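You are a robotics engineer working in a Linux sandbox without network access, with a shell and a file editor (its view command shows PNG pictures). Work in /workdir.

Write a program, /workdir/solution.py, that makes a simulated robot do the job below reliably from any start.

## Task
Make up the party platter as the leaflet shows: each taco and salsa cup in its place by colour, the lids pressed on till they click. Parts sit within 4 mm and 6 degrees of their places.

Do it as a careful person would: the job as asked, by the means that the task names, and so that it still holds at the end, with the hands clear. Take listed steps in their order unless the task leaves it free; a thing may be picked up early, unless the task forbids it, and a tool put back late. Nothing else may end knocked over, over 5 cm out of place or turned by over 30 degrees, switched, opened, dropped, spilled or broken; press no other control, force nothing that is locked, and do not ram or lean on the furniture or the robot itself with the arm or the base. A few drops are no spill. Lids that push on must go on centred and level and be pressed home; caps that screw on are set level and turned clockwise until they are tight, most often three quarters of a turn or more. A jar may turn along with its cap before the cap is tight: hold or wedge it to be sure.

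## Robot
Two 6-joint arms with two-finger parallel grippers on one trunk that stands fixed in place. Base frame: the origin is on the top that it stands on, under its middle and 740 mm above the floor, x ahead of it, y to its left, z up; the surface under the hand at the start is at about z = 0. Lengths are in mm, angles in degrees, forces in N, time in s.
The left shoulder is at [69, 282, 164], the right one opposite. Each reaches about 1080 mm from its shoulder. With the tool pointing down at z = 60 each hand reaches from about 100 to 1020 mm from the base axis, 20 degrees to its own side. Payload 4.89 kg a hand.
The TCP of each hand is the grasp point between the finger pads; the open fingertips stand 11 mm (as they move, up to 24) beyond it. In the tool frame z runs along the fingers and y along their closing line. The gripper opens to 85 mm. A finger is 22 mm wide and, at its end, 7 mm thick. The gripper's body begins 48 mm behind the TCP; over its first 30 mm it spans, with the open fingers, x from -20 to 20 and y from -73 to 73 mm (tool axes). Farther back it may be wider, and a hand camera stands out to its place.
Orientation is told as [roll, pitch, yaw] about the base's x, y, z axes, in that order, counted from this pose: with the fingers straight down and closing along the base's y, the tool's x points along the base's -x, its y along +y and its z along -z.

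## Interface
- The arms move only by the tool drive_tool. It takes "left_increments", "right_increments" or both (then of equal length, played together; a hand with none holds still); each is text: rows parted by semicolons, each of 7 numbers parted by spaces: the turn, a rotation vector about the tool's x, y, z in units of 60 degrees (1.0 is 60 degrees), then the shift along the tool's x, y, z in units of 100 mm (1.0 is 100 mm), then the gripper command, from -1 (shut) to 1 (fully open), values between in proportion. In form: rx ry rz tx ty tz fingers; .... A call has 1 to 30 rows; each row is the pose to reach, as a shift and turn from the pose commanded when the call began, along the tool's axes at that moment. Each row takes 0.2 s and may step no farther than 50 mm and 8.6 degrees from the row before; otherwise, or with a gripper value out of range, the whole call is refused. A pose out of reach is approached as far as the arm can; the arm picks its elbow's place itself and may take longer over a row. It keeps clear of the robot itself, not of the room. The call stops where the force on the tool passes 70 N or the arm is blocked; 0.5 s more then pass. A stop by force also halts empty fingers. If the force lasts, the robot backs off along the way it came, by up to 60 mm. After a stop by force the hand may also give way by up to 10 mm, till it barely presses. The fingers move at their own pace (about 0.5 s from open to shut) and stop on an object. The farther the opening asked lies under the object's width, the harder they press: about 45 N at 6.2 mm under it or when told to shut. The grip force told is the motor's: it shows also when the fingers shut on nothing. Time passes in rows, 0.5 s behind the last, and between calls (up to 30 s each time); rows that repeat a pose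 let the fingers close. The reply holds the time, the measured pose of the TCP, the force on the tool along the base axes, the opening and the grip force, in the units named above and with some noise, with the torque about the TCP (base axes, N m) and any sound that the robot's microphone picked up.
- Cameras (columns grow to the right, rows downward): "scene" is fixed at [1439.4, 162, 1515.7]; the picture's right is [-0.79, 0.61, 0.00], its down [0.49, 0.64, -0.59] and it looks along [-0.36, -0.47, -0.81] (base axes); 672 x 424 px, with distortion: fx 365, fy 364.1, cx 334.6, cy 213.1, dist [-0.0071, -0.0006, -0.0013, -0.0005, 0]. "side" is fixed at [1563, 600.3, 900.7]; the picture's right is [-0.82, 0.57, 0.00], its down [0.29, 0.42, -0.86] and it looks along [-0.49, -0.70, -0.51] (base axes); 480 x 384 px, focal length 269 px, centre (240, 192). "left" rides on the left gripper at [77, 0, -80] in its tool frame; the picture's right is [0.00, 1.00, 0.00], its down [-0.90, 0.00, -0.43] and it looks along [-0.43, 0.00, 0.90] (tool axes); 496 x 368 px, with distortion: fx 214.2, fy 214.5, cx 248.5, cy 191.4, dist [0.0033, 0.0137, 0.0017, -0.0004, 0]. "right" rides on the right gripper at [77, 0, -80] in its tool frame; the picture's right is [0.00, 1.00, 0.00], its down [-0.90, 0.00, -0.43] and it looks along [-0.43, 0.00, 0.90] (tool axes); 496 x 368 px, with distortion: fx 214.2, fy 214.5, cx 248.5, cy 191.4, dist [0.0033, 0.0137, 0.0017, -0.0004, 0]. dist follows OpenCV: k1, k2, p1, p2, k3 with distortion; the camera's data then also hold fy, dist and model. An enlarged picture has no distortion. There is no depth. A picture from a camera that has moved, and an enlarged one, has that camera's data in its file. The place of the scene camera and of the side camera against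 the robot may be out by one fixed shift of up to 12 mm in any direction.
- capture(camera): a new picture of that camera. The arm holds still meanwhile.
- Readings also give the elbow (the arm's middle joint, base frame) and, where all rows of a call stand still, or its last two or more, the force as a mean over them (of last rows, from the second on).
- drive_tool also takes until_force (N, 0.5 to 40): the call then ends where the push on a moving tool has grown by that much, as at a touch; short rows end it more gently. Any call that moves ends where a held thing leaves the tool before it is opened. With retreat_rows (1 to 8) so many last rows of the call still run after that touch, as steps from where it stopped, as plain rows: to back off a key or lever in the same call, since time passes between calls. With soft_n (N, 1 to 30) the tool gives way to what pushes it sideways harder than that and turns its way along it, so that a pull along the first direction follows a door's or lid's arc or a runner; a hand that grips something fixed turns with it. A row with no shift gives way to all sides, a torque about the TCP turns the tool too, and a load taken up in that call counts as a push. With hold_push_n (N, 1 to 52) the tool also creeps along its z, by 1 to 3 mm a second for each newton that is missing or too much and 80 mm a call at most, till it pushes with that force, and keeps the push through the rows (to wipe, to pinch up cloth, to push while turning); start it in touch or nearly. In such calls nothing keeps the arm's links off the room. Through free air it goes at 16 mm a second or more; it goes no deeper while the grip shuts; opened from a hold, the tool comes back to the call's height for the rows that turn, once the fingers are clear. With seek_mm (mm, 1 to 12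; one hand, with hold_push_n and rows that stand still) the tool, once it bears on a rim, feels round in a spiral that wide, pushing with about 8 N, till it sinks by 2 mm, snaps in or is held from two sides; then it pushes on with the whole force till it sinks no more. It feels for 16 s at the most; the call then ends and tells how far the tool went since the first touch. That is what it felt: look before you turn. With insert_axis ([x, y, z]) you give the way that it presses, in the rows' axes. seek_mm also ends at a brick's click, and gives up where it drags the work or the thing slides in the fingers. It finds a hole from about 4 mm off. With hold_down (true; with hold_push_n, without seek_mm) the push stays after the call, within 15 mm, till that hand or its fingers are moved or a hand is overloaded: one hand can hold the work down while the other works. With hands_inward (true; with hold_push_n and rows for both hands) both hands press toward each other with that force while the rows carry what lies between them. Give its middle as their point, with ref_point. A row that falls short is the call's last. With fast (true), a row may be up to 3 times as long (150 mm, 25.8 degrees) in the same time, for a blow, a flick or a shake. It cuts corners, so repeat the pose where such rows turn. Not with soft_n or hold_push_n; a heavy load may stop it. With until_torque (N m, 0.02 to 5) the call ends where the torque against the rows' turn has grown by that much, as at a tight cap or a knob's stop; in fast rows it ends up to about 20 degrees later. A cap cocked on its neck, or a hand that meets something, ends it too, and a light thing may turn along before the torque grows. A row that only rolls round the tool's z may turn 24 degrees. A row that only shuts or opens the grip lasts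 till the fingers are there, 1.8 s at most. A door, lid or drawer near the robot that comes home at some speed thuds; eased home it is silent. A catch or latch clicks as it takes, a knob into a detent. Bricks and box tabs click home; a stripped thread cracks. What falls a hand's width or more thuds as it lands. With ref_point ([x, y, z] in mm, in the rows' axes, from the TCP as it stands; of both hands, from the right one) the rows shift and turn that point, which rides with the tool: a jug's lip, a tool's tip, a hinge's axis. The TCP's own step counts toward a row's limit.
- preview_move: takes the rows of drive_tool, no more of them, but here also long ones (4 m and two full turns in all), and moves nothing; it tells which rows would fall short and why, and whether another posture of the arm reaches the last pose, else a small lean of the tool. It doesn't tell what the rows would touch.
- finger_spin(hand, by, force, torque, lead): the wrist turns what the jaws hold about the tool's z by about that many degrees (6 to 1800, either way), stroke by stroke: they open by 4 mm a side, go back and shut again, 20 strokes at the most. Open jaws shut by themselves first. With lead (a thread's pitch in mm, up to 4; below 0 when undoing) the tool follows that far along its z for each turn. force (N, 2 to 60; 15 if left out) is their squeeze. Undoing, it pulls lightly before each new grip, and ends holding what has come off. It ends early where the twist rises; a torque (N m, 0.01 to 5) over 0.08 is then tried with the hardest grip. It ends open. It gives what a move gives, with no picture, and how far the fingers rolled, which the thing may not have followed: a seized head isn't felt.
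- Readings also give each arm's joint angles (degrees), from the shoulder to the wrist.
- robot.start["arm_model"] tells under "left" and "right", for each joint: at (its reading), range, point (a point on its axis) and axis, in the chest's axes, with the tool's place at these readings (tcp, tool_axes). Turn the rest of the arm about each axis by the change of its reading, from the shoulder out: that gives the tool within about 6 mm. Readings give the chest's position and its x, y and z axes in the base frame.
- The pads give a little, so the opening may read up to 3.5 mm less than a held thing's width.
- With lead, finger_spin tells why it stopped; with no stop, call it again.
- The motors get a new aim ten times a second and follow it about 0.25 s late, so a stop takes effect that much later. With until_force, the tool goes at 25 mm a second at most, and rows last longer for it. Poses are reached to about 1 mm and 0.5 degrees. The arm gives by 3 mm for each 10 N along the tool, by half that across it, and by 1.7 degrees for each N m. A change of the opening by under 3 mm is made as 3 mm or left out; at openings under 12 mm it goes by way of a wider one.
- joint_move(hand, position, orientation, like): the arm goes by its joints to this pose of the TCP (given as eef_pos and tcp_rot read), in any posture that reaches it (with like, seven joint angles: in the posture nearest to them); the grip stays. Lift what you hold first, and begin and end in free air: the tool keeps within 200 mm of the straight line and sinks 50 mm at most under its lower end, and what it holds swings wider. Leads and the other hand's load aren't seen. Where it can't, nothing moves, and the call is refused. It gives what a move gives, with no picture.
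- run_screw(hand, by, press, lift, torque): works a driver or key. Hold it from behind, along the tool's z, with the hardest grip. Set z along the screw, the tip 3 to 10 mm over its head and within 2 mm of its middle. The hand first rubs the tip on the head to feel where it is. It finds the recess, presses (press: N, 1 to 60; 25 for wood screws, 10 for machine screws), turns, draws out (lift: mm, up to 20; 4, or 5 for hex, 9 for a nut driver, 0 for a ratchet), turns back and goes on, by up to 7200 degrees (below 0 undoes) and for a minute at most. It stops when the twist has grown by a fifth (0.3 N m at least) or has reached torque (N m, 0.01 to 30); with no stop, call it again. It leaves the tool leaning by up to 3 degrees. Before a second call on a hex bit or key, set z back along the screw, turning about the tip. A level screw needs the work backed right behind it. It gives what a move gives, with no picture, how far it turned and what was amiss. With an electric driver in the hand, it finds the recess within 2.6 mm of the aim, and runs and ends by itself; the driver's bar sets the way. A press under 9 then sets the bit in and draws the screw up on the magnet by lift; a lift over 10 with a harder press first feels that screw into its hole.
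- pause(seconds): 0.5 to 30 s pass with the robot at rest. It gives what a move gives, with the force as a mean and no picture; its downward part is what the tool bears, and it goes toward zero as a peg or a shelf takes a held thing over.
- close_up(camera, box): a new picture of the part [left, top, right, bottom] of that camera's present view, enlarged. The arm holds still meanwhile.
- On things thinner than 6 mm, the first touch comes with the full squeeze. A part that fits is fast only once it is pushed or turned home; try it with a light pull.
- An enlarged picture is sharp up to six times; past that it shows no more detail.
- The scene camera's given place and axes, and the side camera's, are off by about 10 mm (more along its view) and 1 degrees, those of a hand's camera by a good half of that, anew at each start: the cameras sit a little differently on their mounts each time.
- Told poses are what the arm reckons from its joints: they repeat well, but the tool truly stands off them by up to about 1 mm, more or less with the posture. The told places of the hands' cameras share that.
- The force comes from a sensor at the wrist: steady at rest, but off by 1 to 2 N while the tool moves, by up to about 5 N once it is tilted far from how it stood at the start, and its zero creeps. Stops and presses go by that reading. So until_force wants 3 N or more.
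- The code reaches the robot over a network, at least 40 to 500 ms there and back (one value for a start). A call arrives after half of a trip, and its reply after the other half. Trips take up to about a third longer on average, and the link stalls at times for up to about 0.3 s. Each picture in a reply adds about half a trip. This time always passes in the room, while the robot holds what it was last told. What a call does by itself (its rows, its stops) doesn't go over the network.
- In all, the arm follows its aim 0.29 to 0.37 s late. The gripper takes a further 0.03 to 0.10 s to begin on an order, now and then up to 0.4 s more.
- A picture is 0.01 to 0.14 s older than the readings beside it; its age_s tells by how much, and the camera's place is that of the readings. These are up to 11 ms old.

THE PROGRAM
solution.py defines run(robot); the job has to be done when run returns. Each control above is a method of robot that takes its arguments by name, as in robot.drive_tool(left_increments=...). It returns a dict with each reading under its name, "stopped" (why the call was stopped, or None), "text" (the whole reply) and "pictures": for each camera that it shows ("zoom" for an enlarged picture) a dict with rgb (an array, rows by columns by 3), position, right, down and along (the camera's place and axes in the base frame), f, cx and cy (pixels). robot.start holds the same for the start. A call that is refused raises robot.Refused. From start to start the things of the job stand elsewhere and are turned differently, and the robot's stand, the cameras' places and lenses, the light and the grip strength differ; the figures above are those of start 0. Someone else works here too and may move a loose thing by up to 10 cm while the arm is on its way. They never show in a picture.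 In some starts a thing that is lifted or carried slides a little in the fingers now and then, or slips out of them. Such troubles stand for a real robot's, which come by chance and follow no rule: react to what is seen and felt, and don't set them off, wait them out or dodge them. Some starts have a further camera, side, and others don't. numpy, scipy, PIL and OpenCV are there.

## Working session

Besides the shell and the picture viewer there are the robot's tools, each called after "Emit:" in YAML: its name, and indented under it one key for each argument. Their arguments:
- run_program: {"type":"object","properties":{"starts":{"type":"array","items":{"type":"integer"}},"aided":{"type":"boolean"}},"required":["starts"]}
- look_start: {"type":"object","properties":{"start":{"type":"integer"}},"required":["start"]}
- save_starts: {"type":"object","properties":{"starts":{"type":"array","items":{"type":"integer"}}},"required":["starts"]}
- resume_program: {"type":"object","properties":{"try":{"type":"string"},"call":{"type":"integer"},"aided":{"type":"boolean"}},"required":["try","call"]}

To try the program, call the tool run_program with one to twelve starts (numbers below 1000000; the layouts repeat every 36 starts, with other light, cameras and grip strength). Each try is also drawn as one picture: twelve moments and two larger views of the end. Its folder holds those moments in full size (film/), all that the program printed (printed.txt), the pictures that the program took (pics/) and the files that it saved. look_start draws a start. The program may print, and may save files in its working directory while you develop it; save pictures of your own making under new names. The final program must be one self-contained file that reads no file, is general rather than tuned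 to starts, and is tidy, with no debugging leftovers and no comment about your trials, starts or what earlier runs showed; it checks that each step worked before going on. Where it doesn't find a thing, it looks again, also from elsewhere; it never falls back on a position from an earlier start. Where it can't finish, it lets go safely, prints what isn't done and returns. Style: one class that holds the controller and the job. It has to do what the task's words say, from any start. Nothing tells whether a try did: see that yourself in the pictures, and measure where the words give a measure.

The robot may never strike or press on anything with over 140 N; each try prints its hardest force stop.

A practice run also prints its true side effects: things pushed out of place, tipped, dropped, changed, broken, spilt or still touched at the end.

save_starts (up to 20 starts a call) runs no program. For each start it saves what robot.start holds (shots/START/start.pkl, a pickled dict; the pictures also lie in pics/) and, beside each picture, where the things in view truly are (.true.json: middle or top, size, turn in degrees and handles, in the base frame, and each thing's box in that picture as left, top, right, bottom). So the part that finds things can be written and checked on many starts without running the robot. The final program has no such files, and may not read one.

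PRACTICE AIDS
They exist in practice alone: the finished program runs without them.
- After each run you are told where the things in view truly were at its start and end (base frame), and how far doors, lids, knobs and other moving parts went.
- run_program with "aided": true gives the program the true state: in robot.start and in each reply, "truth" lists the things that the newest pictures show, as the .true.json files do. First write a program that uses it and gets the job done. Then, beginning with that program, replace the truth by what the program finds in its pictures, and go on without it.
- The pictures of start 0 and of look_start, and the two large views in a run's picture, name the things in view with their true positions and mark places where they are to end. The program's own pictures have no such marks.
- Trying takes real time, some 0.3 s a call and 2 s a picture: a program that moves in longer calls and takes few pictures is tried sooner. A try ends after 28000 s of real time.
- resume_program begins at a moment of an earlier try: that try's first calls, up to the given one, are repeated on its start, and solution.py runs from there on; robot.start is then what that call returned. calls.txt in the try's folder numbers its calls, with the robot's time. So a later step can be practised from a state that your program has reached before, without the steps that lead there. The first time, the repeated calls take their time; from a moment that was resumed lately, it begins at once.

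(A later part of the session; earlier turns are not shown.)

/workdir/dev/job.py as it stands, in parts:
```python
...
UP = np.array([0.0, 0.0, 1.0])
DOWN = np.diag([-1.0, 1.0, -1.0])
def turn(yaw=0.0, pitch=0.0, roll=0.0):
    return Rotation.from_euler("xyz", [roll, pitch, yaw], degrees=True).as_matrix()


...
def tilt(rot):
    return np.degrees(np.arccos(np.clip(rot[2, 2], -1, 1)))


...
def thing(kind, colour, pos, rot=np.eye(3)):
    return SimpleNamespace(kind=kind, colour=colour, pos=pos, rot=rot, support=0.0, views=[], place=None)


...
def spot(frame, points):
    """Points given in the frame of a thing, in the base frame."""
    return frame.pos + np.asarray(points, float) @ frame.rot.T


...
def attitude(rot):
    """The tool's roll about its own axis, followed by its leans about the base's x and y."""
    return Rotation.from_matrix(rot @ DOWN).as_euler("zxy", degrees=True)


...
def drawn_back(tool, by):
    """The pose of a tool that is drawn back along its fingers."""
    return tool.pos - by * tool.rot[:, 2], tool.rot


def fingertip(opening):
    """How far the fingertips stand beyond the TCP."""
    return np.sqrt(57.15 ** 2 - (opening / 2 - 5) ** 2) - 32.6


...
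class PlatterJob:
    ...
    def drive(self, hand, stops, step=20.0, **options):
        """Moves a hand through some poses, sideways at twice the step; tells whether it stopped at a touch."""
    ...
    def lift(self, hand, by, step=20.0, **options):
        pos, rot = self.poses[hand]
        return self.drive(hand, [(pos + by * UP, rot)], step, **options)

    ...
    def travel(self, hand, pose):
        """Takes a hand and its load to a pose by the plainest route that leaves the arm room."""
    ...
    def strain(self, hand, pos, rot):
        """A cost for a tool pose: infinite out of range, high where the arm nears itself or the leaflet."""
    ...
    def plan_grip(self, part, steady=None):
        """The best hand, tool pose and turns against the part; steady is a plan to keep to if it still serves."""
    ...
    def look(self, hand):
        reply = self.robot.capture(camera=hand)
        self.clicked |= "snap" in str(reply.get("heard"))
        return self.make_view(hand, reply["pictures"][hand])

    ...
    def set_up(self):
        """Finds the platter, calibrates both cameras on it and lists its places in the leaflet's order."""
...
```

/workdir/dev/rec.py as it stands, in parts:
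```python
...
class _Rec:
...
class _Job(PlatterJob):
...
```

Emit:
run_program:
  starts: [68,104,190,38]
  aided: true

```text
start 68: the program ran to its end; ended at 1379 s after 583 calls; force stops 0; side effects: none; picture: runs/046_start68/film.png
truly, at the start (base frame, mm): party platter middle [489.0, -80.0, 37.0], turned 89.0 degrees; yellow taco middle [397.0, -383.0, 43.0], turned 179.0 degrees; purple taco middle [531.0, 224.0, 43.0], turned 179.0 degrees; red taco middle [411.0, 227.0, 43.0], turned 179.0 degrees; yellow taco middle [517.0, -386.0, 43.0], turned 179.0 degrees; purple taco middle [457.0, -384.0, 43.0], turned 179.0 degrees; red taco middle [471.0, 226.0, 43.0], turned 179.0 degrees; red salsa cup middle [726.0, -448.0, 22.0], turned -80.0 degrees; green salsa cup middle [680.0, -192.0, 29.0], turned 124.0 degrees; white salsa cup middle [643.0, -329.0, 29.0], turned 89.0 degrees; cup lid middle [664.0, -33.0, 18.0], turned -49.0 degrees; cup lid middle [674.0, 66.0, 18.0], turned 49.0 degrees; cup lid middle [656.0, 246.0, 18.0], turned 89.0 degrees; taco rail middle [457.0, -384.0, 34.0], turned 179.0 degrees; green prep board middle [429.0, -79.0, 6.0], turned 89.0 degrees; platter leaflet middle [262.0, -75.0, 145.0], turned 89.0 degrees
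truly, at the end (base frame, mm): party platter middle [489.0, -80.0, 37.0], turned 89.0 degrees; yellow taco middle [443.0, -230.0, 50.0], turned 89.0 degrees; purple taco middle [448.0, 11.0, 50.0], turned 89.0 degrees; red taco middle [449.0, 70.0, 50.0], turned 89.0 degrees; yellow taco middle [447.0, -50.0, 50.0], turned 89.0 degrees; purple taco middle [443.0, -170.0, 50.0], turned 89.0 degrees; red taco middle [445.0, -110.0, 50.0], turned 89.0 degrees; red salsa cup middle [653.0, -110.0, 34.0], turned -45.0 degrees; green salsa cup middle [554.0, -82.0, 36.0], turned 123.0 degrees; white salsa cup middle [556.0, 18.0, 36.0], turned 88.0 degrees; cup lid middle [554.0, -82.0, 53.0], turned -77.0 degrees; cup lid middle [556.0, 18.0, 53.0], turned 49.0 degrees; cup lid middle [656.0, 246.0, 18.0], turned 89.0 degrees; taco rail middle [457.0, -384.0, 34.0], turned 179.0 degrees; loose red shirt middle [378.0, 497.0, 44.0], its own corners (two of the hem, then the upper outer ends) [[473.0, 506.0, 5.0], [368.0, 478.0, 2.0], [459.0, 626.0, 12.0], [448.0, 437.0, 1.0]], the middle of its top edge [267.0, 530.0, 5.0], 12% lying open; green prep board middle [429.0, -79.0, 6.0], turned 89.0 degrees
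se [154 -37  30] d0.0 s0.60 T77 err[0.7 1.2 0.2] T77/78
Moving the red cup: it isn't where it was seen
471 survey 4 missing [[], [], []]
475   locate cup red True [165  -7  26] d32.1 s0.58 T90 err[-1.8  1.7 -7.8] T90/78
480   locate cup red True [155 -39  30] d39.0 s0.52 T77 err[ 1.2 -0.9  0.3] T77/78
485   locate cup red True [165  -7  27] d32.4 s0.59 T91 err[-2.   2.  -7.4] T91/78
488   locate cup red False [165  -7  27] d0.0 s0.59 T91 err[-2.   2.  -7.4] T91/78
Moving the red cup: it isn't where it was seen
490   locate cup red True [158 -43  30] d36.9 s0.41 T77 err[ 2.3 -3.7  0.3] T77/78
495   locate cup red True [190 -15  30] d41.4 s0.41 T77 err[9.6 5.4 0.3] T77/78
498   locate cup red True [155 -36  30] d41.3 s0.54 T77 err[1.4 1.3 0.3] T77/78
501   locate cup red True [187 -21  31] d35.8 s0.42 T77 err[6.  2.5 0.3] T77/78
503   locate cup red True [155 -37  30] d36.2 s0.61 T77 err[0.6 1.  0.3] T77/78
505   locate cup red True [154 -19  25] d18.7 s0.52 T74 err[ 6.1  7.6 -4.4] T74/78
508   locate cup red True [155 -38  31] d19.2 s0.77 T77 err[1.2 0.5 0.3] T77/78
511   locate cup red True [188 -22  33] d36.0 s0.45 T83 err[6.1 2.7 0.7] T83/78
513   locate cup red True [155 -38  31] d36.4 s0.59 T77 err[0.6 0.8 0.3] T77/78
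517   locate cup red False [155 -38  30] d0.0 s0.67 T77 err[1.3 0.7 0.2] T77/78
Moving the red cup: the fingers didn't get round it
526   locate cup red True [165  -7  27] d31.9 s0.58 T91 err[-1.9  1.8 -7.6] T91/78
529   locate cup red False [165  -7  27] d0.0 s0.58 T91 err[-1.9  1.8 -7.6] T91/78
Moving the red cup: it isn't where it was seen
549 survey 5 missing [[], [], []]
551   locate cup red False [155 -38  30] d0.0 s0.63 T77 err[ 0.8 -0.   0.2] T77/78
Moving the red cup: it isn't where it was seen
555   locate cup red False [155 -38  30] d0.0 s0.69 T77 err[1.3 0.4 0.2] T77/78
Moving the red cup: it isn't where it was seen
559   locate cup red True [174 -37  26] d18.1 s0.47 T75 err[ 9.3  5.3 -3.7] T75/78
561   locate cup red True [155 -38  30] d18.7 s0.61 T77 err[0.8 0.9 0.3] T77/78
563   locate cup red True [154 -19  25] d18.2 s0.50 T73 err[ 6.   7.7 -4.3] T73/78
566   locate cup red True [156 -38  31] d18.7 s0.77 T77 err[1.6 0.2 0.5] T77/78
569   locate cup red False [156 -38  31] d0.0 s0.77 T77 err[1.6 0.2 0.5] T77/78
Moving the red cup: it isn't where it was seen
573   locate cup red False [156 -38  31] d0.0 s0.78 T77 err[1.5 0.4 0.4] T77/78
Moving the red cup: it isn't where it was seen
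Not done: red cup, lid
t 1378.5 calls 583

start 104: the program ran to its end; ended at 510 s after 307 calls; force stops 0; side effects: none; picture: runs/046_start104/film.png
truly, at the start (base frame, mm): party platter middle [489.0, -80.0, 37.0], turned 89.0 degrees; yellow taco middle [397.0, -383.0, 43.0], turned 179.0 degrees; purple taco middle [531.0, 224.0, 43.0], turned 179.0 degrees; red taco middle [411.0, 227.0, 43.0], turned 179.0 degrees; yellow taco middle [517.0, -386.0, 43.0], turned 179.0 degrees; purple taco middle [457.0, -384.0, 43.0], turned 179.0 degrees; red taco middle [471.0, 226.0, 43.0], turned 179.0 degrees; red salsa cup middle [726.0, -448.0, 22.0], turned -80.0 degrees; green salsa cup middle [680.0, -192.0, 29.0], turned 124.0 degrees; white salsa cup middle [643.0, -329.0, 29.0], turned 89.0 degrees; cup lid middle [664.0, -33.0, 18.0], turned -49.0 degrees; cup lid middle [674.0, 66.0, 18.0], turned 49.0 degrees; cup lid middle [656.0, 246.0, 18.0], turned 89.0 degrees; taco rail middle [471.0, 226.0, 34.0], turned 179.0 degrees; green prep board middle [429.0, -79.0, 6.0], turned 89.0 degrees; platter leaflet middle [262.0, -75.0, 145.0], turned 89.0 degrees
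truly, at the end (base frame, mm): party platter middle [489.0, -80.0, 37.0], turned 89.0 degrees; yellow taco middle [442.0, -229.0, 50.0], turned 89.0 degrees; purple taco middle [447.0, 11.0, 50.0], turned 88.0 degrees; red taco middle [449.0, 72.0, 50.0], turned 89.0 degrees; yellow taco middle [447.0, -48.0, 50.0], turned 89.0 degrees; purple taco middle [443.0, -169.0, 50.0], turned 89.0 degrees; red taco middle [445.0, -108.0, 50.0], turned 89.0 degrees; red salsa cup middle [550.0, -181.0, 36.0], turned 158.0 degrees; green salsa cup middle [554.0, -82.0, 36.0], turned 123.0 degrees; white salsa cup middle [557.0, 19.0, 36.0], turned 87.0 degrees; cup lid middle [550.0, -181.0, 53.0], turned -50.0 degrees; cup lid middle [554.0, -82.0, 53.0], turned 49.0 degrees; cup lid middle [557.0, 19.0, 53.0], turned 90.0 degrees; taco rail middle [457.0, -384.0, 34.0], turned 179.0 degrees; loose red shirt middle [378.0, 497.0, 44.0], its own corners (two of the hem, then the upper outer ends) [[473.0, 506.0, 5.0], [368.0, 478.0, 2.0], [459.0, 626.0, 12.0], [448.0, 437.0, 1.0]], the middle of its top edge [267.0, 530.0, 5.0], 12% lying open; green prep board middle [429.0, -79.0, 6.0], turned 89.0 degrees
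42 survey 1 missing [[], [], []]
!!! parted 81
Moving the red taco: it slipped out of the fingers
84   locate taco red False [-40  49  21] d0.0 s0.70 T0 err[ -5.  -83.9 -41. ] T0/0 y-23
86   locate taco red False [-40  49  21] d0.0 s0.70 T0 err[ -5.  -83.9 -41. ] T0/0 y-23
88   locate taco red True [-35 134  62] d84.6 s0.72 T1 err[ 1.6 -0.1 -0.4] T0/0 y-1
165 grip right yaw -167 lean 75 cost 147 w 51.2 f 17.8 [-29.8  -0.   25.1]
274   locate lid None True [113 272  12] d74.5 s0.66 T0 err[0.6 1.6 0.5] T0/0
!!! parted 299
The platter is made up.
t 510.3 calls 307

start 190: the program ran to its end; ended at 528 s after 310 calls; force stops 0; side effects: none; picture: runs/046_start190/film.png
truly, at the start (base frame, mm): party platter middle [494.0, -69.0, 37.0], turned 88.0 degrees; yellow taco middle [399.0, -371.0, 43.0], turned 178.0 degrees; purple taco middle [539.0, 235.0, 43.0], turned 178.0 degrees; red taco middle [420.0, 239.0, 43.0], turned 178.0 degrees; yellow taco middle [519.0, -375.0, 43.0], turned 178.0 degrees; purple taco middle [459.0, -373.0, 43.0], turned 178.0 degrees; red taco middle [479.0, 237.0, 43.0], turned 178.0 degrees; red salsa cup middle [643.0, -429.0, 29.0], turned -128.0 degrees; green salsa cup middle [659.0, -146.0, 29.0], turned 33.0 degrees; white salsa cup middle [729.0, -330.0, 22.0], turned 37.0 degrees; cup lid middle [702.0, 82.0, 18.0], turned -141.0 degrees; cup lid middle [616.0, 162.0, 18.0], turned -9.0 degrees; cup lid middle [634.0, 337.0, 13.0], turned -108.0 degrees; taco rail middle [459.0, -373.0, 34.0], turned 178.0 degrees; taco rail middle [479.0, 237.0, 34.0], turned 178.0 degrees; green prep board middle [434.0, -67.0, 6.0], turned 88.0 degrees
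truly, at the end (base frame, mm): party platter middle [494.0, -69.0, 37.0], turned 88.0 degrees; yellow taco middle [446.0, -218.0, 50.0], turned 88.0 degrees; purple taco middle [454.0, 22.0, 50.0], turned 88.0 degrees; red taco middle [456.0, 83.0, 50.0], turned 89.0 degrees; yellow taco middle [452.0, -38.0, 50.0], turned 88.0 degrees; purple taco middle [447.0, -157.0, 50.0], turned 89.0 degrees; red taco middle [449.0, -97.0, 50.0], turned 88.0 degrees; red salsa cup middle [556.0, -171.0, 36.0], turned -130.0 degrees; green salsa cup middle [558.0, -71.0, 36.0], turned 31.0 degrees; white salsa cup middle [561.0, 29.0, 36.0], turned -21.0 degrees; cup lid middle [556.0, -171.0, 53.0], turned -100.0 degrees; cup lid middle [558.0, -71.0, 53.0], turned -40.0 degrees; cup lid middle [561.0, 29.0, 53.0], turned -111.0 degrees; taco rail middle [459.0, -373.0, 34.0], turned 178.0 degrees; loose red shirt middle [378.0, 497.0, 44.0], its own corners (two of the hem, then the upper outer ends) [[473.0, 506.0, 5.0], [368.0, 478.0, 2.0], [459.0, 626.0, 12.0], [448.0, 437.0, 1.0]], the middle of its top edge [267.0, 530.0, 5.0], 12% lying open; green prep board middle [434.0, -67.0, 6.0], turned 88.0 degrees
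40 survey 1 missing [[], [], []]
174 grip right yaw 172 lean 90 cost 66 w 51.2 f 17.5 [-30.2   0.   14.2]
The platter is made up.
t 528.0 calls 310

start 38: the program ran to its end; ended at 620 s after 355 calls; force stops 0; side effects: none; picture: runs/046_start38/film.png
truly, at the start (base frame, mm): party platter middle [487.0, -55.0, 37.0], turned 87.0 degrees; yellow taco middle [287.0, -365.0, 41.0], turned -7.0 degrees; purple taco middle [539.0, 247.0, 43.0], turned 177.0 degrees; red taco middle [420.0, 254.0, 43.0], turned 177.0 degrees; yellow taco middle [505.0, -362.0, 43.0], turned 177.0 degrees; purple taco middle [445.0, -358.0, 43.0], turned 177.0 degrees; red taco middle [480.0, 251.0, 43.0], turned 177.0 degrees; red salsa cup middle [589.0, -397.0, 29.0], turned 41.0 degrees; green salsa cup middle [638.0, -224.0, 29.0], turned 87.0 degrees; white salsa cup middle [633.0, -309.0, 29.0], turned 87.0 degrees; cup lid middle [685.0, 21.0, 18.0], turned 111.0 degrees; cup lid middle [661.0, 180.0, 18.0], turned 87.0 degrees; cup lid middle [651.0, 294.0, 18.0], turned -128.0 degrees; taco rail middle [480.0, 251.0, 34.0], turned 177.0 degrees; green prep board middle [427.0, -52.0, 6.0], turned 87.0 degrees; platter leaflet middle [261.0, -42.0, 145.0], turned 87.0 degrees
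truly, at the end (base frame, mm): party platter middle [487.0, -55.0, 37.0], turned 87.0 degrees; yellow taco middle [446.0, -22.0, 50.0], turned 87.0 degrees; purple taco middle [448.0, 37.0, 50.0], turned 87.0 degrees; red taco middle [452.0, 97.0, 50.0], turned 86.0 degrees; yellow taco middle [435.0, -202.0, 50.0], turned 87.0 degrees; purple taco middle [438.0, -142.0, 50.0], turned 87.0 degrees; red taco middle [442.0, -82.0, 50.0], turned 87.0 degrees; red salsa cup middle [546.0, -160.0, 36.0], turned 37.0 degrees; green salsa cup middle [552.0, -58.0, 36.0], turned 83.0 degrees; white salsa cup middle [558.0, 42.0, 36.0], turned 83.0 degrees; cup lid middle [546.0, -160.0, 53.0], turned 108.0 degrees; cup lid middle [552.0, -58.0, 53.0], turned 125.0 degrees; cup lid middle [558.0, 42.0, 53.0], turned -88.0 degrees; taco rail middle [444.0, -358.0, 34.0], turned 177.0 degrees; loose red shirt middle [378.0, 497.0, 44.0], its own corners (two of the hem, then the upper outer ends) [[473.0, 507.0, 5.0], [368.0, 478.0, 2.0], [458.0, 627.0, 12.0], [448.0, 438.0, 1.0]], the middle of its top edge [267.0, 530.0, 5.0], 12% lying open; taco rail middle [480.0, 251.0, 34.0], turned 177.0 degrees
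42 survey 1 missing [[], [], []]
99   down right [-43  30  21] False dz 7.7 True
103   down right [-43  30  21] False dz 10.7 True
107   down right [-43  30  21] False dz 9.2 True
Moving the yellow taco: it doesn't go down into its place
124   down right [-43  30  21] False dz 13.9 True
128   down right [-43  30  21] False dz 12.2 True
132   down right [-43  30  21] False dz 11.1 True
Moving the yellow taco: it doesn't go down into its place
135   down right [ -25 -305   14] False dz 24.4 True
137   down right [ -85 -305   14] False dz 20.9 True
139   down right [  35 -305   14] False dz 32.0 True
142   down right [-25 305  14] False dz 23.2 True
!!! parted 272
The platter is made up.
t 619.9 calls 355
```

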